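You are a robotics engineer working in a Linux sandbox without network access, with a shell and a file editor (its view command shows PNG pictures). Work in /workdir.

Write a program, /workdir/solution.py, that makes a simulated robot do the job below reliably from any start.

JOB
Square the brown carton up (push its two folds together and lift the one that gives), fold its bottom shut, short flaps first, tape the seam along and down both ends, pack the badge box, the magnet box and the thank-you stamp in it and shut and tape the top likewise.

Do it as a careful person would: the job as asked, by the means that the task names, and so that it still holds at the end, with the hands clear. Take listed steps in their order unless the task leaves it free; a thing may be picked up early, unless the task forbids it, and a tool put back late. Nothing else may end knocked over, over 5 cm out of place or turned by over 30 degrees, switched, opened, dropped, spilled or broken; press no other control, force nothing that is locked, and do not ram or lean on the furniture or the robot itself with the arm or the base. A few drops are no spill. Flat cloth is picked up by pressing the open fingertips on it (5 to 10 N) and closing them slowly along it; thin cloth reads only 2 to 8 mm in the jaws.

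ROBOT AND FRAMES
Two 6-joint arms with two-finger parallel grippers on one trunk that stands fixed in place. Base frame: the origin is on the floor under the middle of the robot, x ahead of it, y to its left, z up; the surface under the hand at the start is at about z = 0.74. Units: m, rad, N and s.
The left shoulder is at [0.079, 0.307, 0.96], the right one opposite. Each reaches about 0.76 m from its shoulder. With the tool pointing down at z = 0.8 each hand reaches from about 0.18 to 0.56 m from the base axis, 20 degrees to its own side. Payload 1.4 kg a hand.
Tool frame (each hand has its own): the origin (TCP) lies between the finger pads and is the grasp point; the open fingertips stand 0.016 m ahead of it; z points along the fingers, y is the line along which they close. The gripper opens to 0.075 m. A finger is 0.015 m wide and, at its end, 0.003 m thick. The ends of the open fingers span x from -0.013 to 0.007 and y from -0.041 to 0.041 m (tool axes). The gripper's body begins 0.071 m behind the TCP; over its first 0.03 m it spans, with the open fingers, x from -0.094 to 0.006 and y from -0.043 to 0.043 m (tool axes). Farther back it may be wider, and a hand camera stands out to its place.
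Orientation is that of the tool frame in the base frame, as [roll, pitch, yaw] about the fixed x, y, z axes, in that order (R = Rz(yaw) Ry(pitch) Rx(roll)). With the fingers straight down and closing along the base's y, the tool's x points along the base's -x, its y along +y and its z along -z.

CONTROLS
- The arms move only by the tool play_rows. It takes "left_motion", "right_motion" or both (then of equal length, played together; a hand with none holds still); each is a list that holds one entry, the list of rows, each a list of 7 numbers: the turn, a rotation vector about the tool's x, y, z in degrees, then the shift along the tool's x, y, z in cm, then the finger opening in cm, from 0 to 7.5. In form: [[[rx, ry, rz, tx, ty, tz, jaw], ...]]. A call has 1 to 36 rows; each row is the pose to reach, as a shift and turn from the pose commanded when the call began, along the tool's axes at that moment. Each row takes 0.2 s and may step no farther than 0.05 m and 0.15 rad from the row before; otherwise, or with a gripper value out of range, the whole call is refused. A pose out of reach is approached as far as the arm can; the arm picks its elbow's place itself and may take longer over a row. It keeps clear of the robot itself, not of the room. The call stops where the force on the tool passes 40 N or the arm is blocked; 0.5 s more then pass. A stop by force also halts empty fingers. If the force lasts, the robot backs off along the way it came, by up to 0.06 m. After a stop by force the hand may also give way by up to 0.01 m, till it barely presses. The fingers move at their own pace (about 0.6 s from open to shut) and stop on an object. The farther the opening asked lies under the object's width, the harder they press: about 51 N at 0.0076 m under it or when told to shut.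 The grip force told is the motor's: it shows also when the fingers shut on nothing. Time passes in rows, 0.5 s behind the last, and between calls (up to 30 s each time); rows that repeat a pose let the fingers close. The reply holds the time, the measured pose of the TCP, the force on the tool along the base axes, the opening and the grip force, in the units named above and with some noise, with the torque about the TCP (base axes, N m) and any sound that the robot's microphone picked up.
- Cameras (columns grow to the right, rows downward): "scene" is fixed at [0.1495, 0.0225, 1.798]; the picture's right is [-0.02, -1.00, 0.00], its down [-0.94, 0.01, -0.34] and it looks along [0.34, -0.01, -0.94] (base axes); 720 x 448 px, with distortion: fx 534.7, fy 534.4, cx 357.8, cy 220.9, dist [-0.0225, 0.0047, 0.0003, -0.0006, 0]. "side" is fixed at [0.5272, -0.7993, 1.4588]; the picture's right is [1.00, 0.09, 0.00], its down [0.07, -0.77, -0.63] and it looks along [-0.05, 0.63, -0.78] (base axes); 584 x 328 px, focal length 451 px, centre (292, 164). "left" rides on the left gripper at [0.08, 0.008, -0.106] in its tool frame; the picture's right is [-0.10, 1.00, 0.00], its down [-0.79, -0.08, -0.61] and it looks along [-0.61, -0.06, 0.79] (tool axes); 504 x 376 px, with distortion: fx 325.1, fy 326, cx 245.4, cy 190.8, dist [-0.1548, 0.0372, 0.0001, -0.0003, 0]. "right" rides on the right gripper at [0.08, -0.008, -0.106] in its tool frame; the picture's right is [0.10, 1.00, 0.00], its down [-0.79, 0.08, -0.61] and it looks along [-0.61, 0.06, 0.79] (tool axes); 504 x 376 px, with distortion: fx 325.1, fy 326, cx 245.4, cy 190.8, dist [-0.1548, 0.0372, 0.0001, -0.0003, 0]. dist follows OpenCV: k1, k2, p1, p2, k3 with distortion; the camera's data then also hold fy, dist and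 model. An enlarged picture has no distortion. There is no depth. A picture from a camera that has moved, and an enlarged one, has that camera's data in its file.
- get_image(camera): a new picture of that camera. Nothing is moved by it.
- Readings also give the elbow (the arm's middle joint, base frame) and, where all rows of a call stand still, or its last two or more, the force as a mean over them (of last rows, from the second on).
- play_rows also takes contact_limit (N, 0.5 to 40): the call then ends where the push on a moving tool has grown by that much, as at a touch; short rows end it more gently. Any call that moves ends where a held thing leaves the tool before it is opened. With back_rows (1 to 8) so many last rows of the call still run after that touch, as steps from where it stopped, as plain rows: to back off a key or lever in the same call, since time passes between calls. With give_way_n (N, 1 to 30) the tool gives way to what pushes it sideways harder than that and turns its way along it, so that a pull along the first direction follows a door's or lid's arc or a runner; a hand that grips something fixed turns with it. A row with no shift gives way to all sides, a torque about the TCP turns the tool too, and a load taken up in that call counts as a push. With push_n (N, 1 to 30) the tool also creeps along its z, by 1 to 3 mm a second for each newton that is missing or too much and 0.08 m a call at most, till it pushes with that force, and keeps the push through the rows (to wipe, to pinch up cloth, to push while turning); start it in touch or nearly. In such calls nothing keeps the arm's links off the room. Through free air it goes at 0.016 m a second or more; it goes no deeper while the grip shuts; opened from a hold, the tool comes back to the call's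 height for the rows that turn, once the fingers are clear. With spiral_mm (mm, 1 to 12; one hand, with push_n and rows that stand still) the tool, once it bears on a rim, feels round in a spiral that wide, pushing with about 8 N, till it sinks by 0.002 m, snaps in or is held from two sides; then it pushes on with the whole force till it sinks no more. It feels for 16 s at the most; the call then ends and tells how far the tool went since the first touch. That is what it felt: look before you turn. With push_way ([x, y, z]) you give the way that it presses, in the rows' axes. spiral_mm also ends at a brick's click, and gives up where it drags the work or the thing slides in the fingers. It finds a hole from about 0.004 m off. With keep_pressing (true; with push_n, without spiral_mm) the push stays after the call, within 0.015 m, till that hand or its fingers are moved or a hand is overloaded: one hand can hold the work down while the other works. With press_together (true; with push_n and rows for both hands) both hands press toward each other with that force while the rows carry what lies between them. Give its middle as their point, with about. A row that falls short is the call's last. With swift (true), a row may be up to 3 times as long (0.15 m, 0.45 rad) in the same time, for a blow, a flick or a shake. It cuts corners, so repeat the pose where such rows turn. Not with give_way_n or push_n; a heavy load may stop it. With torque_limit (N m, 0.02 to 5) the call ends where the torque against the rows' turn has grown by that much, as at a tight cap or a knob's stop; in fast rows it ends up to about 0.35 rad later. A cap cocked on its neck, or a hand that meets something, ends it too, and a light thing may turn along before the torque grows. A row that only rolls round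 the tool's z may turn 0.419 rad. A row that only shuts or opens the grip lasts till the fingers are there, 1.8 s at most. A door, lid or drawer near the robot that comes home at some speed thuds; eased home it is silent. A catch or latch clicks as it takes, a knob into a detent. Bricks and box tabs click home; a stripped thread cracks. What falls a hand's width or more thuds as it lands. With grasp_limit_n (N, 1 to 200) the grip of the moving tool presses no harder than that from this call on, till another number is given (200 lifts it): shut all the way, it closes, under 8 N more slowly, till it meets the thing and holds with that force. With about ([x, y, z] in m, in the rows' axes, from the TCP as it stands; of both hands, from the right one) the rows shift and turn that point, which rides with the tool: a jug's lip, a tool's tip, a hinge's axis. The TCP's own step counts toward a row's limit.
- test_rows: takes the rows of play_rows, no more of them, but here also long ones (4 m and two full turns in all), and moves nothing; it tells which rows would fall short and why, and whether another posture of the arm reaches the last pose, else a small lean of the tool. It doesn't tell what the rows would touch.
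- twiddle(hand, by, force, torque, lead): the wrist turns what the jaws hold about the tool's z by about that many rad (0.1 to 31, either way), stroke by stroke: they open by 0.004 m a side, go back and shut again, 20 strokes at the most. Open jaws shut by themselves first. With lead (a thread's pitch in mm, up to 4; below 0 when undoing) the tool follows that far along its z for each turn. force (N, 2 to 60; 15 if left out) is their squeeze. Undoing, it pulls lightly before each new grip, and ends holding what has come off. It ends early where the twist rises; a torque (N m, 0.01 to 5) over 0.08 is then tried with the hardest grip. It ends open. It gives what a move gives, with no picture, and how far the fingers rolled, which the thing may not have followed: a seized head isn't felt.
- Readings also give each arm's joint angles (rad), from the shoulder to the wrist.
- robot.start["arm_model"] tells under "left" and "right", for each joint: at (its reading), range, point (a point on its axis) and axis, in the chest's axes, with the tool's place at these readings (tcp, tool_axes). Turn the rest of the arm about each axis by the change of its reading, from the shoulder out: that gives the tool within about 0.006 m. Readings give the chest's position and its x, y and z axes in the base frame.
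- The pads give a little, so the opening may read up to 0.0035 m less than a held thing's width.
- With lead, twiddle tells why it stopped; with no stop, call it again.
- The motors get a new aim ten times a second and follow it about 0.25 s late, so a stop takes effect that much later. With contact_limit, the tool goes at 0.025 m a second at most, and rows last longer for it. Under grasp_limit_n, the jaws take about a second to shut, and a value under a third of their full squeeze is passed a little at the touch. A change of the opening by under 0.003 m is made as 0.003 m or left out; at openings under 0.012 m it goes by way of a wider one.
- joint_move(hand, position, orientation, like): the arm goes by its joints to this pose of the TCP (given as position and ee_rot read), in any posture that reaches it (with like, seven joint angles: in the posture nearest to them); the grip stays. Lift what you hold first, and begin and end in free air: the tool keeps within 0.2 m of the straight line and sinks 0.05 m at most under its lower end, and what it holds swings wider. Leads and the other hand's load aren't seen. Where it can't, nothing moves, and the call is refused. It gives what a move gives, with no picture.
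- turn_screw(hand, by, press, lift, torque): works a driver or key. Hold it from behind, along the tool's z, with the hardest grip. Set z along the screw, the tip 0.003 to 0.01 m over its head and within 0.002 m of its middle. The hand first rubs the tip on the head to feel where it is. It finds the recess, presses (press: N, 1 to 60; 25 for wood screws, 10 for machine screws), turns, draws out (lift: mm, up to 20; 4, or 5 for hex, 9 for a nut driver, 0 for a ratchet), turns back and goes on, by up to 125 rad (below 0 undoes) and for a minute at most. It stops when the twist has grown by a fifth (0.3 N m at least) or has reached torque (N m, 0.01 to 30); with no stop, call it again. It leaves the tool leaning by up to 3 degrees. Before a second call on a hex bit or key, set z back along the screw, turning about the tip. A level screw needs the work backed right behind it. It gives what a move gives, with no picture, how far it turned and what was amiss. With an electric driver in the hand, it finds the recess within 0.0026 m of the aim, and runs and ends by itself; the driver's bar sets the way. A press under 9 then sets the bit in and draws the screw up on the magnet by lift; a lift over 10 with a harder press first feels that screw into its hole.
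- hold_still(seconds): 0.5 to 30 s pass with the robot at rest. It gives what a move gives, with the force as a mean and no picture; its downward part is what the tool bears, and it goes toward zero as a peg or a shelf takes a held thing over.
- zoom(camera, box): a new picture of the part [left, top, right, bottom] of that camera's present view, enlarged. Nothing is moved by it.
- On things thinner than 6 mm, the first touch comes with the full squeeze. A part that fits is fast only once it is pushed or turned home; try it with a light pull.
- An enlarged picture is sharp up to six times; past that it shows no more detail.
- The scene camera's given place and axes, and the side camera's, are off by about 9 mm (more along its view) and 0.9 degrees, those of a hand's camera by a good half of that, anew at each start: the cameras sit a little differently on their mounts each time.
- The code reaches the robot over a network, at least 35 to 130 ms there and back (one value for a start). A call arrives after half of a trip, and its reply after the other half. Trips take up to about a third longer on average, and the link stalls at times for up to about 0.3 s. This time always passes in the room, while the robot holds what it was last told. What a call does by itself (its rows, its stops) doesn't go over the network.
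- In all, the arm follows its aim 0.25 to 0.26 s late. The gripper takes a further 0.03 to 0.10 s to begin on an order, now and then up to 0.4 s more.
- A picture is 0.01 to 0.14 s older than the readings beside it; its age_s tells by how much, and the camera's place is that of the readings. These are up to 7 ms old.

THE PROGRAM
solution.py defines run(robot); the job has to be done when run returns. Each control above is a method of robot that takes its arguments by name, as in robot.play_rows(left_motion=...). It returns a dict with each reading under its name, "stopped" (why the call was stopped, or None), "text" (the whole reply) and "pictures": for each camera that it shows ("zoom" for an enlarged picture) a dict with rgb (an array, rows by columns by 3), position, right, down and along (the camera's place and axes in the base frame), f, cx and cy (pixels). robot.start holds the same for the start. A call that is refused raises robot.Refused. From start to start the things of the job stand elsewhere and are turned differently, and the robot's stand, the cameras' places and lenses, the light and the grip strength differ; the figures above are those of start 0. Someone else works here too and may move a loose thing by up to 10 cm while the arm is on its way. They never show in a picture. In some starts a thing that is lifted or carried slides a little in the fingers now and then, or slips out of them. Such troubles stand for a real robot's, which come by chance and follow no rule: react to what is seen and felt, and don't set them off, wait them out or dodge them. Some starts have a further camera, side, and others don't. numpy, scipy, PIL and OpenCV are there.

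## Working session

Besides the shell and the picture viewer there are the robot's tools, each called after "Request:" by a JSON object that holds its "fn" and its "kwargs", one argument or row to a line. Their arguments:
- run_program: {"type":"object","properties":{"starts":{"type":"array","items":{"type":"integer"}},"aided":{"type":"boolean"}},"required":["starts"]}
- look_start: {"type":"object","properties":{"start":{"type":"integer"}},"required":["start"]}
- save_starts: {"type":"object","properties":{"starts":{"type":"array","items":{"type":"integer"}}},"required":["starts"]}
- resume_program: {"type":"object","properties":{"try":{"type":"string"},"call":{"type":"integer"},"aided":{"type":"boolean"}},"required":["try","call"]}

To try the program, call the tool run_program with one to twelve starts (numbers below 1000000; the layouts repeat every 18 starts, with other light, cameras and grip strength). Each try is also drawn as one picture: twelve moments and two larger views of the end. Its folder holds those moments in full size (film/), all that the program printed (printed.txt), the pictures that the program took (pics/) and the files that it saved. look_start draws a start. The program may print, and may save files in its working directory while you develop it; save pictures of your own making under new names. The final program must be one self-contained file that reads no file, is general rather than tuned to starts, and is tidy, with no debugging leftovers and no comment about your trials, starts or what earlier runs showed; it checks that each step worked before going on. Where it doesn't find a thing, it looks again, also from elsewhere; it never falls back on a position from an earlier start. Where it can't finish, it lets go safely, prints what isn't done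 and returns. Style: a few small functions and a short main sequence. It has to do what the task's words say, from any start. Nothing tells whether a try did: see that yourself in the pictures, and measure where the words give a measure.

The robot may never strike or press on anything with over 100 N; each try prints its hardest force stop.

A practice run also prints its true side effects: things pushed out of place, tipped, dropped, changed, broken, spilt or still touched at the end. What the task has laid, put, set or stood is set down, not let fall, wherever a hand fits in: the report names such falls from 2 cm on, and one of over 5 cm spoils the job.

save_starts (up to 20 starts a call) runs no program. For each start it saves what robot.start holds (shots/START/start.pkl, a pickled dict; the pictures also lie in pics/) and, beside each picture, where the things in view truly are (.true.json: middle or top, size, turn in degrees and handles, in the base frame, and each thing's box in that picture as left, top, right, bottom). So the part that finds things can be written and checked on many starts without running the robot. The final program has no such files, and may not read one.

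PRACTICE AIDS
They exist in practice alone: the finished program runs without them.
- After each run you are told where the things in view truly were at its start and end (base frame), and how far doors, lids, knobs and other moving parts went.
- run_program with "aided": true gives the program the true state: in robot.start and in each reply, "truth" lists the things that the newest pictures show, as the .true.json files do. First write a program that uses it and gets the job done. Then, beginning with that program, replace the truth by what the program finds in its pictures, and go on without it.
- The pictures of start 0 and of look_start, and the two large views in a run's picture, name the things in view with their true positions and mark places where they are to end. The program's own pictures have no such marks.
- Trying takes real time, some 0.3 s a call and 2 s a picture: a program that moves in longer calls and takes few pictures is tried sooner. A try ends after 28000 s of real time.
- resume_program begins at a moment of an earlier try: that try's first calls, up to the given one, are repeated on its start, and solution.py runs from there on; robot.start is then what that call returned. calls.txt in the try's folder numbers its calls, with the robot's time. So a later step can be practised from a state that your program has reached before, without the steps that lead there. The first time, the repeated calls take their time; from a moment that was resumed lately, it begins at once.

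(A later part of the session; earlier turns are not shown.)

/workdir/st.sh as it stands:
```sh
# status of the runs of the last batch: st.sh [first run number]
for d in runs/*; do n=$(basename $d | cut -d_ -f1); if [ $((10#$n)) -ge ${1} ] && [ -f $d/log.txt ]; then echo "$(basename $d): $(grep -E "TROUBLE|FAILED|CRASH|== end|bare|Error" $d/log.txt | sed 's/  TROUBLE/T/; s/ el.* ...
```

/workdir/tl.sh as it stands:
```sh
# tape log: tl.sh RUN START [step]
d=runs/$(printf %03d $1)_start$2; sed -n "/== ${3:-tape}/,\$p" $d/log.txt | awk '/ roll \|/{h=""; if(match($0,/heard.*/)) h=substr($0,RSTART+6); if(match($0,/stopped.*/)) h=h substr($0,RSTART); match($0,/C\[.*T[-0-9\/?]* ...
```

Request:
{"fn": "run_program", "kwargs": {
  "starts": [18,19,20,21,22,23],
  "aided": true
}}

```text
start 18: the program ran to its end; ended at 810 s after 509 calls; force stops 0; side effects: none; picture: runs/105_start18/film.png
truly, at the start (base frame, m): brown carton middle [0.447, -0.207, 0.742], turned -91.0 degrees; badge box middle [0.318, 0.043, 0.755], turned 7.0 degrees; brown carton inside top [0.403, -0.206, 0.818], turned -91.0 degrees; magnet box middle [0.606, -0.003, 0.757], turned 60.0 degrees; thank-you stamp middle [0.43, -0.009, 0.752], turned -129.0 degrees; brown carton back bottom flap middle [0.356, -0.356, 0.751], turned to 0.0 degrees (shut 90.0, open 0.0); brown carton back wall middle [0.445, -0.357, 0.751], turned to 178.0 degrees (shut 90.0, open 0.0); brown carton front bottom flap middle [0.358, -0.206, 0.742], turned to 0.0 degrees (shut 90.0, open 0.0); brown carton back top flap middle [0.534, -0.358, 0.751], turned to 0.0 degrees (shut 90.0, open 0.0); brown carton left bottom flap middle [0.363, -0.171, 0.748], turned to 0.0 degrees (shut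 90.0, open 0.0); brown carton left wall middle [0.448, -0.172, 0.748], turned to 2.0 degrees (shut 90.0, open 0.0); brown carton front top flap middle [0.536, -0.208, 0.742], turned to 0.0 degrees (shut 90.0, open 0.0); teal tape gun middle [0.487, -0.532, 0.769], turned -9.0 degrees; brown carton left top flap middle [0.533, -0.173, 0.748], turned to 0.0 degrees (shut 90.0, open 0.0)
truly, at the end (base frame, m): brown carton middle [0.346, 0.026, 0.792], turned 19.0 degrees; badge box middle [0.372, -0.016, 0.761], turned 21.0 degrees; brown carton inside top [0.371, -0.047, 0.748], turned 19.0 degrees; magnet box middle [0.388, -0.075, 0.765], turned 19.0 degrees; thank-you stamp middle [0.372, -0.022, 0.788], turned -159.0 degrees; brown carton left top flap middle [0.304, -0.069, 0.833], turned to 99.2 degrees (shut 90.0, open 0.0); brown carton back top flap middle [0.39, -0.081, 0.843], turned to 90.5 degrees (shut 90.0, open 0.0); brown carton back wall middle [0.402, -0.117, 0.792], turned to 92.6 degrees (shut 90.0, open 0.0); brown carton left wall middle [0.269, -0.083, 0.792], turned to 87.4 degrees (shut 90.0, open 0.0); teal tape gun middle [0.478, -0.528, 0.769], turned -7.0 degrees; brown carton front top flap middle [0.359, -0.01, 0.843], turned to 90.5 degrees (shut 90.0, open 0.0); brown carton left bottom flap middle [0.304, -0.068, 0.745], turned to 89.7 degrees (shut 90.0, open 0.0)
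truly, parts that move: brown carton back bottom flap turns from 90 (shut) to 0 (open) degrees: 0 at the start, -20.8 to 90.5 on the way, 90 at the end; brown carton back wall turns from 90 (shut) to 0 (open) degrees: 178 at the start, 45 to 178 on the way, 92.6 at the end; brown carton front bottom flap turns from 90 (shut) to 0 (open) degrees: 0 at the start, -0.5 to 90.5 on the way, 90 at the end; brown carton back top flap turns from 90 (shut) to 0 (open) degrees: 0 at the start, -0.8 to 90.5 on the way, 90.5 at the end; brown carton left bottom flap turns from 90 (shut) to 0 (open) degrees: 0 at the start, 0 to 167.1 on the way, 89.7 at the end; brown carton left wall turns from 90 (shut) to 0 (open) degrees: 2 at the start, 2 to 135 on the way, 87.4 at the end; brown carton front top flap turns from 90 (shut) to 0 (open) degrees: 0 at the start, -1 to 90.6 on the way, 90.5 at the end; brown carton left top flap turns from 90 (shut) to 0 (open) degrees: 0 at the start, 0 to 166.8 on the way, 99.2 at the end

start 19: the program ran to its end; ended at 807 s after 515 calls; force stops 0; side effects: none; picture: runs/105_start19/film.png
truly, at the start (base frame, m): brown carton middle [0.357, -0.127, 0.742], turned -89.0 degrees; badge box middle [0.262, 0.081, 0.755], turned 151.0 degrees; brown carton inside top [0.312, -0.127, 0.818], turned -89.0 degrees; magnet box middle [0.373, 0.115, 0.757], turned -135.0 degrees; thank-you stamp middle [0.578, -0.041, 0.752], turned -154.0 degrees; brown carton back wall middle [0.358, -0.277, 0.751], turned to 178.0 degrees (shut 90.0, open 0.0); brown carton back bottom flap middle [0.269, -0.277, 0.751], turned to 0.0 degrees (shut 90.0, open 0.0); brown carton front bottom flap middle [0.268, -0.128, 0.742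], turned to 0.0 degrees (shut 90.0, open 0.0); brown carton back top flap middle [0.447, -0.276, 0.751], turned to 0.0 degrees (shut 90.0, open 0.0); brown carton left wall middle [0.356, -0.092, 0.748], turned to 2.0 degrees (shut 90.0, open 0.0); brown carton left bottom flap middle [0.271, -0.092, 0.748], turned to 0.0 degrees (shut 90.0, open 0.0); brown carton front top flap middle [0.445, -0.126, 0.742], turned to 0.0 degrees (shut 90.0, open 0.0); brown carton left top flap middle [0.441, -0.091, 0.748], turned to 0.0 degrees (shut 90.0, open 0.0); teal tape gun middle [0.479, -0.595, 0.769], turned 20.0 degrees
truly, at the end (base frame, m): brown carton middle [0.357, 0.035, 0.792], turned 20.0 degrees; badge box middle [0.383, -0.009, 0.76], turned -158.0 degrees; brown carton inside top [0.384, -0.037, 0.748], turned 20.0 degrees; magnet box middle [0.406, -0.064, 0.763], turned -158.0 degrees; brown carton left top flap middle [0.317, -0.06, 0.836], turned to 94.1 degrees (shut 90.0, open 0.0); brown carton back top flap middle [0.403, -0.071, 0.843], turned to 90.4 degrees (shut 90.0, open 0.0); brown carton left wall middle [0.282, -0.075, 0.792], turned to 87.4 degrees (shut 90.0, open 0.0); brown carton back wall middle [0.416, -0.107, 0.792], turned to 92.6 degrees (shut 90.0, open 0.0); teal tape gun middle [0.488, -0.599, 0.769], turned 21.0 degrees; brown carton front top flap middle [0.37, -0.001, 0.843], turned to 90.4 degrees (shut 90.0, open 0.0); brown carton left bottom flap middle [0.317, -0.06, 0.747], turned to 92.7 degrees (shut 90.0, open 0.0)
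truly, parts that move: brown carton back wall turns from 90 (shut) to 0 (open) degrees: 178 at the start, 45 to 178 on the way, 92.6 at the end; brown carton back bottom flap turns from 90 (shut) to 0 (open) degrees: 0 at the start, -21.9 to 90.5 on the way, 90 at the end; brown carton front bottom flap turns from 90 (shut) to 0 (open) degrees: 0 at the start, 0 to 90.5 on the way, 90 at the end; brown carton back top flap turns from 90 (shut) to 0 (open) degrees: 0 at the start, -2.3 to 90.5 on the way, 90.4 at the end; brown carton left wall turns from 90 (shut) to 0 (open) degrees: 2 at the start, 2 to 135 on the way, 87.4 at the end; brown carton left bottom flap turns from 90 (shut) to 0 (open) degrees: 0 at the start, 0 to 165.9 on the way, 92.7 at the end; brown carton front top flap turns from 90 (shut) to 0 (open) degrees: 0 at the start, -0.8 to 90.4 on the way, 90.4 at the end; brown carton left top flap turns from 90 (shut) to 0 (open) degrees: 0 at the start, 0 to 164 on the way, 94.1 at the end
clear_table: the magnet box is not in the fingers

start 20: the program ran to its end; ended at 846 s after 535 calls; force stops 0; side effects: none; picture: runs/105_start20/film.png
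truly, at the start (base frame, m): brown carton middle [0.365, -0.061, 0.742], turned -92.0 degrees; badge box middle [0.228, 0.263, 0.755], turned -136.0 degrees; brown carton inside top [0.321, -0.06, 0.818], turned -92.0 degrees; magnet box middle [0.398, 0.148, 0.757], turned -85.0 degrees; thank-you stamp middle [0.436, 0.236, 0.752], turned -2.0 degrees; brown carton front bottom flap middle [0.276, -0.058, 0.742], turned to 0.0 degrees (shut 90.0, open 0.0); brown carton left bottom flap middle [0.282, -0.023, 0.748], turned to 0.0 degrees (shut 90.0, open 0.0); brown carton back bottom flap middle [0.271, -0.208, 0.751], turned to 0.0 degrees (shut 90.0, open 0.0); brown carton left wall middle [0.366, -0.026, 0.748], turned to 2.0 degrees (shut 90.0, open 0.0); brown carton back wall middle [0.359, -0.211, 0.751], turned to 178.0 degrees (shut 90.0, open 0.0); brown carton right bottom flap middle [0.273, -0.243, 0.744], turned to -0.0 degrees (shut 90.0, open 0.0); brown carton right wall middle [0.358, -0.246, 0.744], turned to 2.0 degrees (shut 90.0, open 0.0); brown carton front top flap middle [0.454, -0.065, 0.742], turned to 0.0 degrees (shut 90.0, open 0.0); brown carton left top flap middle [0.451, -0.029, 0.748], turned to 0.0 degrees (shut 90.0, open 0.0); brown carton back top flap middle [0.448, -0.215, 0.751], turned to 0.0 degrees (shut 90.0, open 0.0); brown carton right top flap middle [0.443, -0.249, 0.744], turned to -0.0 degrees (shut 90.0, open 0.0)
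truly, at the end (base frame, m): brown carton middle [0.352, 0.038, 0.792], turned 19.0 degrees; badge box middle [0.379, -0.008, 0.761], turned -158.0 degrees; brown carton inside top [0.377, -0.035, 0.748], turned 19.0 degrees; magnet box middle [0.397, -0.064, 0.765], turned 20.0 degrees; teal tape gun middle [0.461, -0.503, 0.769], turned 13.0 degrees; brown carton left top flap middle [0.31, -0.057, 0.834], turned to 97.9 degrees (shut 90.0, open 0.0); brown carton back top flap middle [0.396, -0.069, 0.843], turned to 90.4 degrees (shut 90.0, open 0.0); brown carton back wall middle [0.408, -0.105, 0.792], turned to 92.6 degrees (shut 90.0, open 0.0); brown carton left wall middle [0.275, -0.071, 0.792], turned to 87.4 degrees (shut 90.0, open 0.0); brown carton front top flap middle [0.364, 0.002, 0.843], turned to 90.5 degrees (shut 90.0, open 0.0)
truly, parts that move: brown carton front bottom flap turns from 90 (shut) to 0 (open) degrees: 0 at the start, -0.4 to 90.5 on the way, 90 at the end; brown carton left bottom flap turns from 90 (shut) to 0 (open) degrees: 0 at the start, 0 to 167.4 on the way, 89.7 at the end; brown carton back bottom flap turns from 90 (shut) to 0 (open) degrees: 0 at the start, -23.5 to 90.6 on the way, 90 at the end; brown carton left wall turns from 90 (shut) to 0 (open) degrees: 2 at the start, 2 to 135 on the way, 87.4 at the end; brown carton back wall turns from 90 (shut) to 0 (open) degrees: 178 at the start, 45 to 178 on the way, 92.6 at the end; brown carton right bottom flap turns from 90 (shut) to 0 (open) degrees: -0 at the start, -0 to 167.5 on the way, 89.7 at the end; brown carton right wall turns from 90 (shut) to 0 (open) degrees: 2 at the start, 2 to 135 on the way, 87.4 at the end; brown carton front top flap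 turns from 90 (shut) to 0 (open) degrees: 0 at the start, -0.7 to 90.5 on the way, 90.5 at the end
clear_table: stopped in row 6 (left hand): the held thing left the tool; the commanded pose is now the measured one
tape: stopped in row 8 (right hand): the held thing left the tool; the commanded pose is now the measured one

start 21: the program ran to its end; ended at 851 s after 544 calls; force stops 0; side effects: none; picture: runs/105_start21/film.png
truly, at the start (base frame, m): badge box middle [0.222, -0.019, 0.755], turned 176.0 degrees; brown carton inside top [0.354, -0.199, 0.818], turned -87.0 degrees; magnet box middle [0.536, -0.042, 0.757], turned -45.0 degrees; thank-you stamp middle [0.417, 0.077, 0.752], turned -50.0 degrees; brown carton back wall middle [0.407, -0.346, 0.751], turned to 178.0 degrees (shut 90.0, open 0.0); brown carton back bottom flap middle [0.318, -0.351, 0.751], turned to 0.0 degrees (shut 90.0, open 0.0); brown carton front bottom flap middle [0.309, -0.202, 0.742], turned to 0.0 degrees (shut 90.0, open 0.0); brown carton left bottom flap middle [0.311, -0.166, 0.748], turned to 0.0 degrees (shut 90.0, open 0.0); brown carton left wall middle [0.396, -0.161, 0.748], turned to 2.0 degrees (shut 90.0, open 0.0); brown carton back top flap middle [0.496, -0.341, 0.751], turned to 0.0 degrees (shut 90.0, open 0.0); brown carton front top flap middle [0.487, -0.191, 0.742], turned to 0.0 degrees (shut 90.0, open 0.0); brown carton left top flap middle [0.481, -0.156, 0.748], turned to 0.0 degrees (shut 90.0, open 0.0); leaflet middle [0.642, -0.381, 0.873], turned -87.0 degrees; teal tape gun middle [0.329, -0.584, 0.769], turned 15.0 degrees
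truly, at the end (base frame, m): brown carton middle [0.352, 0.036, 0.792], turned 21.0 degrees; brown carton inside top [0.379, -0.036, 0.748], turned 21.0 degrees; magnet box middle [0.403, -0.061, 0.763], turned 21.0 degrees; thank-you stamp middle [0.38, -0.004, 0.788], turned 21.0 degrees; teal tape gun middle [0.331, -0.592, 0.769], turned 16.0 degrees; brown carton left top flap middle [0.313, -0.06, 0.836], turned to 95.3 degrees (shut 90.0, open 0.0); brown carton back top flap middle [0.399, -0.069, 0.843], turned to 90.4 degrees (shut 90.0, open 0.0); brown carton back wall middle [0.413, -0.105, 0.792], turned to 92.6 degrees (shut 90.0, open 0.0); brown carton left wall middle [0.278, -0.075, 0.792], turned to 87.4 degrees (shut 90.0, open 0.0); leaflet middle [0.642, -0.381, 0.873], turned -87.0 degrees; brown carton front top flap middle [0.365, 0.0, 0.843], turned to 90.4 degrees (shut 90.0, open 0.0)
truly, parts that move: brown carton back wall turns from 90 (shut) to 0 (open) degrees: 178 at the start, 45 to 178 on the way, 92.6 at the end; brown carton back bottom flap turns from 90 (shut) to 0 (open) degrees: 0 at the start, -21.5 to 90.6 on the way, 90 at the end; brown carton front bottom flap turns from 90 (shut) to 0 (open) degrees: 0 at the start, 0 to 90.5 on the way, 90 at the end; brown carton left bottom flap turns from 90 (shut) to 0 (open) degrees: 0 at the start, 0 to 167.5 on the way, 95 at the end; brown carton left wall turns from 90 (shut) to 0 (open) degrees: 2 at the start, 2 to 135 on the way, 87.4 at the end; brown carton back top flap turns from 90 (shut) to 0 (open) degrees: 0 at the start, -1.8 to 90.5 on the way, 90.4 at the end; brown carton front top flap turns from 90 (shut) to 0 (open) degrees: 0 at the start, -1.6 to 90.5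 on the way, 90.4 at the end; brown carton left top flap turns from 90 (shut) to 0 (open) degrees: 0 at the start, 0 to 163.6 on the way, 95.3 at the end
clear_table: the badge box is not in the fingers

start 22: the program ran to its end; ended at 801 s after 506 calls; force stops 0; side effects: none; picture: runs/105_start22/film.png
truly, at the start (base frame, m): brown carton middle [0.392, -0.045, 0.742], turned -72.0 degrees; badge box middle [0.529, 0.114, 0.755], turned -4.0 degrees; brown carton inside top [0.35, -0.059, 0.818], turned -72.0 degrees; magnet box middle [0.347, 0.152, 0.757], turned -2.0 degrees; thank-you stamp middle [0.393, 0.279, 0.752], turned 84.0 degrees; brown carton back bottom flap middle [0.353, -0.215, 0.751], turned to 0.0 degrees (shut 90.0, open 0.0); brown carton front bottom flap middle [0.307, -0.072, 0.742], turned to 0.0 degrees (shut 90.0, open 0.0); brown carton left bottom flap middle [0.3, -0.037, 0.748], turned to 0.0 degrees (shut 90.0, open 0.0); brown carton back wall middle [0.438, -0.188, 0.751], turned to 178.0 degrees (shut 90.0, open 0.0); brown carton left wall middle [0.381, -0.012, 0.748], turned to 2.0 degrees (shut 90.0, open 0.0); brown carton back top flap middle [0.522, -0.161, 0.751], turned to 0.0 degrees (shut 90.0, open 0.0); brown carton front top flap middle [0.477, -0.018, 0.742], turned to 0.0 degrees (shut 90.0, open 0.0); brown carton left top flap middle [0.462, 0.014, 0.748], turned to 0.0 degrees (shut 90.0, open 0.0); teal tape gun middle [0.397, -0.436, 0.769], turned 2.0 degrees; leaflet middle [0.705, -0.039, 0.873], turned -91.0 degrees
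truly, at the end (base frame, m): brown carton middle [0.373, 0.034, 0.792], turned 20.0 degrees; badge box middle [0.398, -0.008, 0.761], turned 26.0 degrees; brown carton inside top [0.399, -0.039, 0.748], turned 20.0 degrees; magnet box middle [0.419, -0.066, 0.765], turned 20.0 degrees; thank-you stamp middle [0.404, -0.009, 0.788], turned 20.0 degrees; teal tape gun middle [0.401, -0.446, 0.769], turned 3.0 degrees; brown carton left top flap middle [0.332, -0.061, 0.836], turned to 94.8 degrees (shut 90.0, open 0.0); brown carton back top flap middle [0.418, -0.073, 0.843], turned to 90.5 degrees (shut 90.0, open 0.0); brown carton left wall middle [0.297, -0.076, 0.792], turned to 87.4 degrees (shut 90.0, open 0.0); brown carton back wall middle [0.431, -0.109, 0.792], turned to 92.6 degrees (shut 90.0, open 0.0); brown carton front top flap middle [0.386, -0.002, 0.843], turned to 90.4 degrees (shut 90.0, open 0.0)
truly, parts that move: brown carton back bottom flap turns from 90 (shut) to 0 (open) degrees: 0 at the start, -21.1 to 90.5 on the way, 90 at the end; brown carton front bottom flap turns from 90 (shut) to 0 (open) degrees: 0 at the start, 0 to 90.5 on the way, 90 at the end; brown carton left bottom flap turns from 90 (shut) to 0 (open) degrees: 0 at the start, 0 to 166.9 on the way, 89.7 at the end; brown carton back wall turns from 90 (shut) to 0 (open) degrees: 178 at the start, 45 to 178 on the way, 92.6 at the end; brown carton left wall turns from 90 (shut) to 0 (open) degrees: 2 at the start, 2 to 135 on the way, 87.4 at the end; brown carton back top flap turns from 90 (shut) to 0 (open) degrees: 0 at the start, -1.1 to 90.5 on the way, 90.5 at the end; brown carton front top flap turns from 90 (shut) to 0 (open) degrees: 0 at the start, -0.9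 to 90.4 on the way, 90.4 at the end; brown carton left top flap turns from 90 (shut) to 0 (open) degrees: 0 at the start, 0 to 162.5 on the way, 94.8 at the end
square: the folds did not give

start 23: the program ran to its end; ended at 1050 s after 638 calls; force stops 1, the hardest at 42 N; side effects: none; picture: runs/105_start23/film.png
truly, at the start (base frame, m): badge box middle [0.568, 0.063, 0.755], turned -179.0 degrees; brown carton inside top [0.39, -0.209, 0.818], turned -117.0 degrees; magnet box middle [0.428, 0.013, 0.757], turned 23.0 degrees; thank-you stamp middle [0.595, -0.097, 0.752], turned -149.0 degrees; brown carton back bottom flap middle [0.283, -0.323, 0.751], turned to 0.0 degrees (shut 90.0, open 0.0); brown carton front bottom flap middle [0.35, -0.189, 0.742], turned to 0.0 degrees (shut 90.0, open 0.0); brown carton back wall middle [0.362, -0.363, 0.751], turned to 178.0 degrees (shut 90.0, open 0.0); brown carton left bottom flap middle [0.37, -0.16, 0.748], turned to 0.0 degrees (shut 90.0, open 0.0); brown carton right wall middle [0.346, -0.395, 0.744], turned to 2.0 degrees (shut 90.0, open 0.0); brown carton left wall middle [0.446, -0.198, 0.748], turned to 2.0 degrees (shut 90.0, open 0.0); brown carton back top flap middle [0.441, -0.403, 0.751], turned to 0.0 degrees (shut 90.0, open 0.0); brown carton right top flap middle [0.421, -0.433, 0.744], turned to -0.0 degrees (shut 90.0, open 0.0); brown carton front top flap middle [0.509, -0.27, 0.742], turned to 0.0 degrees (shut 90.0, open 0.0); brown carton left top flap middle [0.521, -0.237, 0.748], turned to 0.0 degrees (shut 90.0, open 0.0)
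truly, at the end (base frame, m): brown carton middle [0.455, 0.154, 0.792], turned -33.0 degrees; badge box middle [0.435, 0.117, 0.76], turned 153.0 degrees; brown carton inside top [0.413, 0.09, 0.748], turned -33.0 degrees; magnet box middle [0.409, 0.06, 0.763], turned -37.0 degrees; thank-you stamp middle [0.429, 0.112, 0.788], turned -34.0 degrees; brown carton front top flap middle [0.455, 0.155, 0.881], turned to -1.4 degrees (shut 90.0, open 0.0); brown carton left top flap middle [0.354, 0.13, 0.835], turned to 96.3 degrees (shut 90.0, open 0.0); brown carton left wall middle [0.322, 0.149, 0.792], turned to 87.4 degrees (shut 90.0, open 0.0); brown carton back top flap middle [0.391, 0.044, 0.871], turned to 42.6 degrees (shut 90.0, open 0.0); brown carton left bottom flap middle [0.355, 0.13, 0.748], turned to 93.6 degrees (shut 90.0, open 0.0); brown carton front bottom flap middle [0.434, 0.122, 0.742], turned to 90.0 degrees (shut 90.0, open 0.0); brown carton right top flap middle [0.477, 0.047, 0.835], turned to 96.3 degrees (shut 90.0, open 0.0)
truly, parts that move: brown carton back bottom flap turns from 90 (shut) to 0 (open) degrees: 0 at the start, -21.8 to 90.6 on the way, 90 at the end; brown carton front bottom flap turns from 90 (shut) to 0 (open) degrees: 0 at the start, 0 to 90.5 on the way, 90 at the end; brown carton back wall turns from 90 (shut) to 0 (open) degrees: 178 at the start, 45 to 178 on the way, 92.6 at the end; brown carton left bottom flap turns from 90 (shut) to 0 (open) degrees: 0 at the start, 0 to 166.1 on the way, 93.6 at the end; brown carton right wall turns from 90 (shut) to 0 (open) degrees: 2 at the start, 2 to 135 on the way, 87.4 at the end; brown carton left wall turns from 90 (shut) to 0 (open) degrees: 2 at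 the start, 2 to 135 on the way, 87.4 at the end; brown carton back top flap turns from 90 (shut) to 0 (open) degrees: 0 at the start, -2.4 to 90.7 on the way, 42.6 at the end; brown carton right top flap turns from 90 (shut) to 0 (open) degrees: -0 at the start, -0 to 165.9 on the way, 96.3 at the end
tape: the roller does not bear on the carton
tape: the roller does not bear on the carton
tape: the roller does not bear on the carton
tape: stopped in row 4 (left hand): the force on the tool passed its limit at 42 N (the readings are from after the stop); the commanded pose is now the measured one
```

```bash
cd /workdir; ./st.sh 105
```

```text
105_start18:   bare [0. 0. 0.];  bare [0. 0. 0.];== end #509 810s C[384 -44 792] az19 W87 B90/90/90/90 T99/98/90/90;
105_start19: T clear_table the magnet box is not in the fingers;  bare [0. 0. 0.];  bare [0. 0. 0.];== end #515 807s C[386 -33 792] az20 W87 B93/90/90/90 T94/95/90/90;
105_start20: T clear_table stopped in row 6 (left hand): the held thing left the tool; the commanded pose is now the measured one;  bare [0. 0. 0.];T tape stopped in row 8 (right hand): the held thing left the tool; the commanded pose is now the measured one;  bare [0. 0. 0.];== end #535 846s C[387 -33 792] az19 W87 B90/90/90/90 T98/94/90/90;
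105_start21: T clear_table the badge box is not in the fingers;  bare [0. 0. 0.];  bare [0.    0.002 0.   ];== end #544 850s C[379 -28 792] az21 W87 B95/90/90/90 T95/95/90/90;
105_start22: T square the folds did not give;  bare [0. 0. 0.];  bare [0. 0. 0.];== end #506 801s C[389 -37 792] az20 W87 B90/90/90/90 T95/97/90/90;
105_start23:   bare [0. 0. 0.];T tape the roller does not bear on the carton;T tape the roller does not bear on the carton;T tape the roller does not bear on the carton;T tape stopped in row 4 (left hand): the force on the tool passed its limit at 42 N (the readings are from after the stop); the commanded pose is now ;== FAILED tape2;
```

```bash
cd /workdir && ls && wc -l src/* && ./tl.sh 105 23 tape2 | cut -c1-260 | head -90
```

```text
b.sh
c.sh
dev
fin.py
l.sh
m.py
mk.py
pics
r.py
runs
shots
solution.py
src
st.sh
start0
tl.sh
v
  381 src/1_base.py
  214 src/2_see.py
  130 src/3_look.py
  122 src/4_items.py
  117 src/5_square.py
  151 src/6_stand.py
   85 src/7_fold.py
  260 src/8_tape.py
   39 src/8_turn.py
   64 src/8_u_pack.py
   55 src/9_main.py
 1618 total
== tape2 #404 658s C[390 -45 792] az20 B94/90/90/90
  box [389 -45] [19 92 0 95 95 54 46] 0.82 0.84 true C[390 -45 792] az20 B94/90/90/90
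  item tape gun [533 -658] err [2 -2] 1
  box [389 -45] [19 92 0 95 95 53 46] 0.85 0.86 true C[390 -45 792] az20 B94/90/90/90
#416 680s hold_flaps |l[351 -56 931] e[-4 2 -5]1d F[-2 3 -2] g75 C[390 -45 792] az20 B94/90/90/90
#417 681s hold_flaps |l[352 -56 901] e[-3 1 -1]1d F[2 -4 1] g75 C[390 -45 792] az20 B94/90/90/90
#418 684s hold_flaps |l[355 -65 861] e[0 -5 -9]1d F[2 -5 2] g75 C[390 -45 792] az20 B94/90/90/90
#419 686s hold_flaps |l[349 -62 841] e[-4 -4 -7]2d F[2 -1 17] g75 C[386 -41 792] az17 B94/90/90/90
#420 688s hold_flaps |l[348 -63 842] e[-8 -6 -6]4d F[3 -3 13] g75 C[386 -41 792] az17 B94/90/90/90
#421 689s hold_flaps |l[348 -63 843] e[-12 -7 -6]5d F[2 -4 12] g75 C[386 -41 792] az17 B94/90/90/90
#422 691s hold_flaps |l[345 -59 842] e[-17 -6 -7]5d F[2 -4 16] g75 C[385 -41 792] az18 B94/90/90/90
  box [382 -39] [18 91 0 95 95 90 90] 0.56 0.78 true C[385 -41 792] az18 B94/90/90/90
#424 694s measure |l[345 -59 842] e[-17 -6 -7]5d F[2 -3 15] g75 |r[297 -246 969] e[-1 1 0]1d F[1 0 -3] g22 C[385 -41 792] az18 B94/90/90/90
  held [  7.9   2.1 -10.4   0.1   0.9   0.1] 0.55 0.92
#427 699s far_wall |l[345 -59 842] e[-17 -6 -7]5d F[2 -4 15] g75 |r[397 -1 1081] e[-5 2 7]1d F[0 -1 -2] g22 C[385 -41 792] az18 B94/90/90/90
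#428 90 13 2 T [87 3 13] R[86 1 14] al 62 C[385 -41 792] 18 
#429 704s far_wall |l[345 -59 842] e[-17 -6 -7]5d F[1 -4 14] g75 |r[517 25 986] e[-1 0 5]1d F[-6 -1 -6] g22 C[385 -41 792] az18 B94/90/90/90
#430 136 -64 0.0 T [135 0 -70] R[137 -3 -68] al 80  
#431 126 -64 2 T [127 0 -70] R[129 -3 -68] al 80  
#432 126 -64 5 T [128 -1 -70] R[124 -2 -69] al 80  rip
#433 126 -51 5 T [125 3 -55] R[125 -2 -53] al 79  rip
#434 126 -38 5 T [126 2 -39] R[125 -2 -37] al 76  
#435 126 -25 5 T [127 -1 -26] R[126 -4 -24] al 72  
#436 126 -13 5 T [126 -3 -13] R[126 -6 -11] al 69  
#437 129 -8 0.0 T [138 -7 -10] R[136 -8 -10] al 65 C[385 -40 792] 18 
#438 129 26 0.0 T [138 -6 28] R[134 -7 28] al 61  
#439 100 24 0.0 T [103 1 23] R[99 -2 23] al 62  
#440 100 13 2.5 T [100 2 13] R[97 -1 13] al 62  
#441 100 13 10.0 T [102 2 14] R[100 -2 13] al 62  
#442 88 13 10.0 T [94 0 14] R[93 -3 15] al 61  
#443 75 13 10.0 T [81 0 13] R[80 -5 13] al 61  
#444 725s leave_flaps |l[342 -53 852] e[-3 -1 -6]1d F[2 -3 -2] g75 |r[388 -12 1048] e[0 -2 -1]1d F[4 1 6] g22 C[382 -37 792] az16 B94/90/90/90
#445 727s leave_flaps |l[362 177 926] e[4 2 4]1d F[0 0 -2] g75 |r[380 -12 1051] e[-7 -2 2]2d F[2 1 5] g22 C[354 59 792] az-22 B94/90/90/90
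  box [378 -19] [19 90 0 95 95 90 90] 0.04 0.5 true C[354 59 792] az-22 B94/90/90/90
#447 62 13 10.0 T [107 -38 13] R[57 1 13] al 63 C[354 59 792] -22 
#448 49 13 8.9 T [106 -43 13] R[54 -2 14] al 61  
#449 37 13 7.7 T [100 -50 15] R[43 -4 14] al 60  
#450 24 13 7.0 T [87 -59 15] R[27 -4 13] al 59  
#451 11 13 7.0 T [69 -69 15] R[9 -1 14] al 60  
#452 -1 13 7.0 T [57 -79 16] R[-7 -1 14] al 59  snap
#453 -14 13 7.0 T [43 -102 7] R[-32 -5 4] al 62  
#454 -14 13 7.0 T [44 -103 7] R[-31 4 12] al 61  
#455 -14 13 7.0 T [44 -103 7] R[-31 3 12] al 61  
#456 -14 13 7.0 T [44 -103 6] R[-31 2 12] al 61  
#457 -14 13 7.0 T [62 -138 -34] R[-33 -31 -26] al 63 C[356 62 792] -21 
  TROUBLE tape the roller does not bear on the carton
  box [356 60] [-21 92 0 95 95 1 53] 0.85 0.9 true C[356 62 792] az-21 B94/90/90/90
#471 768s carry |l[405 202 849] e[-5 1 -6]1d F[0 0 0] g0 |r[295 -84 850] e[-7 -4 -4]2d F[0 0 2] g0 C[356 62 792] az-21 B94/90/90/90
#472 770s carry |l[385 145 812] e[-2 2 -2]1d F[2 0 -1] g0 |r[320 -26 811] e[-4 -3 -4]1d F[-2 -3 0] g0 C[356 62 792] az-21 B94/90/90/90
#473 771s carry |l[387 142 814] e[-1 -1 -1]0d F[-1 0 -1] g0 |r[324 -24 813] e[0 -1 -1]0d F[-2 -2 1] g0 C[356 62 792] az-21 B94/90/90/90
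#474 773s carry |l[383 135 813] e[-1 0 -1]0d F[5 7 0] g0 |r[327 -18 813] e[0 -3 -1]1d F[-5 -10 2] g0 C[356 62 792] az-21 B94/90/90/90
#475 778s carry |l[355 36 813] e[-3 0 -1]1d F[1 4 -1] g0 |r[410 -116 812] e[-2 0 -2]1d F[-2 -4 -1] g0 C[382 -42 792] az19 B94/90/90/90
#476 780s carry |l[353 45 809] e[-4 4 -5]1d F[1 -1 0] g0 |r[415 -120 815] e[2 1 0]1d F[-3 0 0] g0 C[382 -42 792] az19 B94/90/90/90
#477 781s carry |l[342 96 863] e[7 -6 8]2d F[2 -1 -1] g0 |r[441 -182 850] e[5 0 -4]1d F[1 1 -1] g0 C[382 -42 792] az19 B94/90/90/90
  box [383 -43] [18 93 0 95 95 52 60] 0.84 0.84 true C[382 -42 792] az19 B94/90/90/90
  item tape gun [534 -661] err [2 -2] 1
  box [383 -43] [19 92 0 95 95 52 60] 0.77 0.77 true C[382 -42 792] az19 B94/90/90/90
#490 806s hold_flaps |l[344 -56 931] e[-4 -1 -5]1d F[-2 2 -2] g75 C[382 -42 792] az19 B94/90/90/90
#491 808s hold_flaps |l[344 -54 901] e[-4 1 -1]1d F[2 -3 0] g75 C[382 -42 792] az19 B94/90/90/90
#492 811s hold_flaps |l[349 -60 865] e[1 -3 -5]1d F[2 -3 2] g75 C[382 -42 792] az19 B94/90/90/90
#493 813s hold_flaps |l[343 -58 841] e[-4 -1 -7]3d F[2 0 17] g75 C[378 -38 792] az17 B94/90/90/90
#494 814s hold_flaps |l[342 -58 843] e[-7 0 -5]3d F[2 -2 13] g75 C[378 -38 792] az17 B94/90/90/90
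#495 816s hold_flaps |l[342 -58 843] e[-10 -1 -6]4d F[2 -1 14] g75 C[378 -38 792] az17 B94/90/90/90
#496 817s hold_flaps |l[340 -59 842] e[-14 -2 -7]4d F[2 -3 16] g75 C[378 -38 792] az17 B94/90/90/90
  box [376 -38] [17 91 0 95 95 90 90] 0.55 0.76 true C[378 -38 792] az17 B94/90/90/90
#498 821s measure |l[340 -59 842] e[-14 -2 -7]4d F[3 -2 15] g75 |r[295 -247 972] e[-2 2 1]1d F[0 1 -3] g22 C[378 -38 792] az17 B94/90/90/90
  held [ 5.2  1.3 -8.6  0.2  1.4  0.1] 0.55 0.91
#501 825s far_wall |l[340 -59 842] e[-15 -2 -7]4d F[3 -3 15] g75 |r[392 -3 1082] e[-3 -1 6]1d F[0 -2 -4] g22 C[378 -38 792] az17 B94/90/90/90
#502 90 13 2 T [87 -1 13] R[87 -4 11] al 63 C[378 -38 792] 17 
#503 830s far_wall |l[340 -59 842] e[-15 -2 -7]4d F[2 -3 15] g75 |r[510 24 983] e[-2 0 3]1d F[-5 0 -5] g22 C[378 -38 792] az17 B94/90/90/90
#504 136 -64 0.0 T [134 0 -71] R[136 -2 -69] al 80  
#505 136 -64 0.0 T [136 0 -70] R[137 -2 -69] al 80  
#506 136 -64 0.0 T [136 0 -70] R[137 -3 -68] al 80  
#507 136 -64 0.0 T [135 0 -70] R[137 -3 -68] al 80  
#508 136 -64 0.0 T [135 0 -69] R[137 -3 -68] al 80  
#509 126 -64 2 T [125 -1 -66] R[129 -2 -64] al 80  
#510 126 -64 5 T [126 2 -62] R[125 0 -62] al 80  rip
#511 126 -51 5 T [129 2 -56] R[125 0 -54] al 79  
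#512 126 -51 5 T [126 2 -52] R[126 0 -50] al 79  
#513 126 -51 5 T [126 2 -52] R[126 -2 -50] al 79  
#514 126 -38 5 T [126 -4 -41] R[126 -7 -40] al 77  
#515 126 -25 5 T [127 -7 -26] R[127 -9 -25] al 72  
#516 126 -13 5 T [127 -9 -15] R[125 -10 -13] al 68  
#517 129 -8 0.0 T [141 -6 -7] R[138 -8 -7] al 64  
#518 129 26 0.0 T [138 -3 28] R[135 -6 28] al 60  
#519 100 24 0.0 T [103 -2 22] R[101 -4 22] al 62  
#520 100 13 2.5 T [99 -2 13] R[97 -3 13] al 63  
#521 100 13 10.0 T [102 0 14] R[100 -4 13] al 62  
#522 88 13 10.0 T [94 -1 14] R[91 -4 14] al 61  
#523 75 13 10.0 T [82 -2 14] R[78 -4 13] al 61  
```

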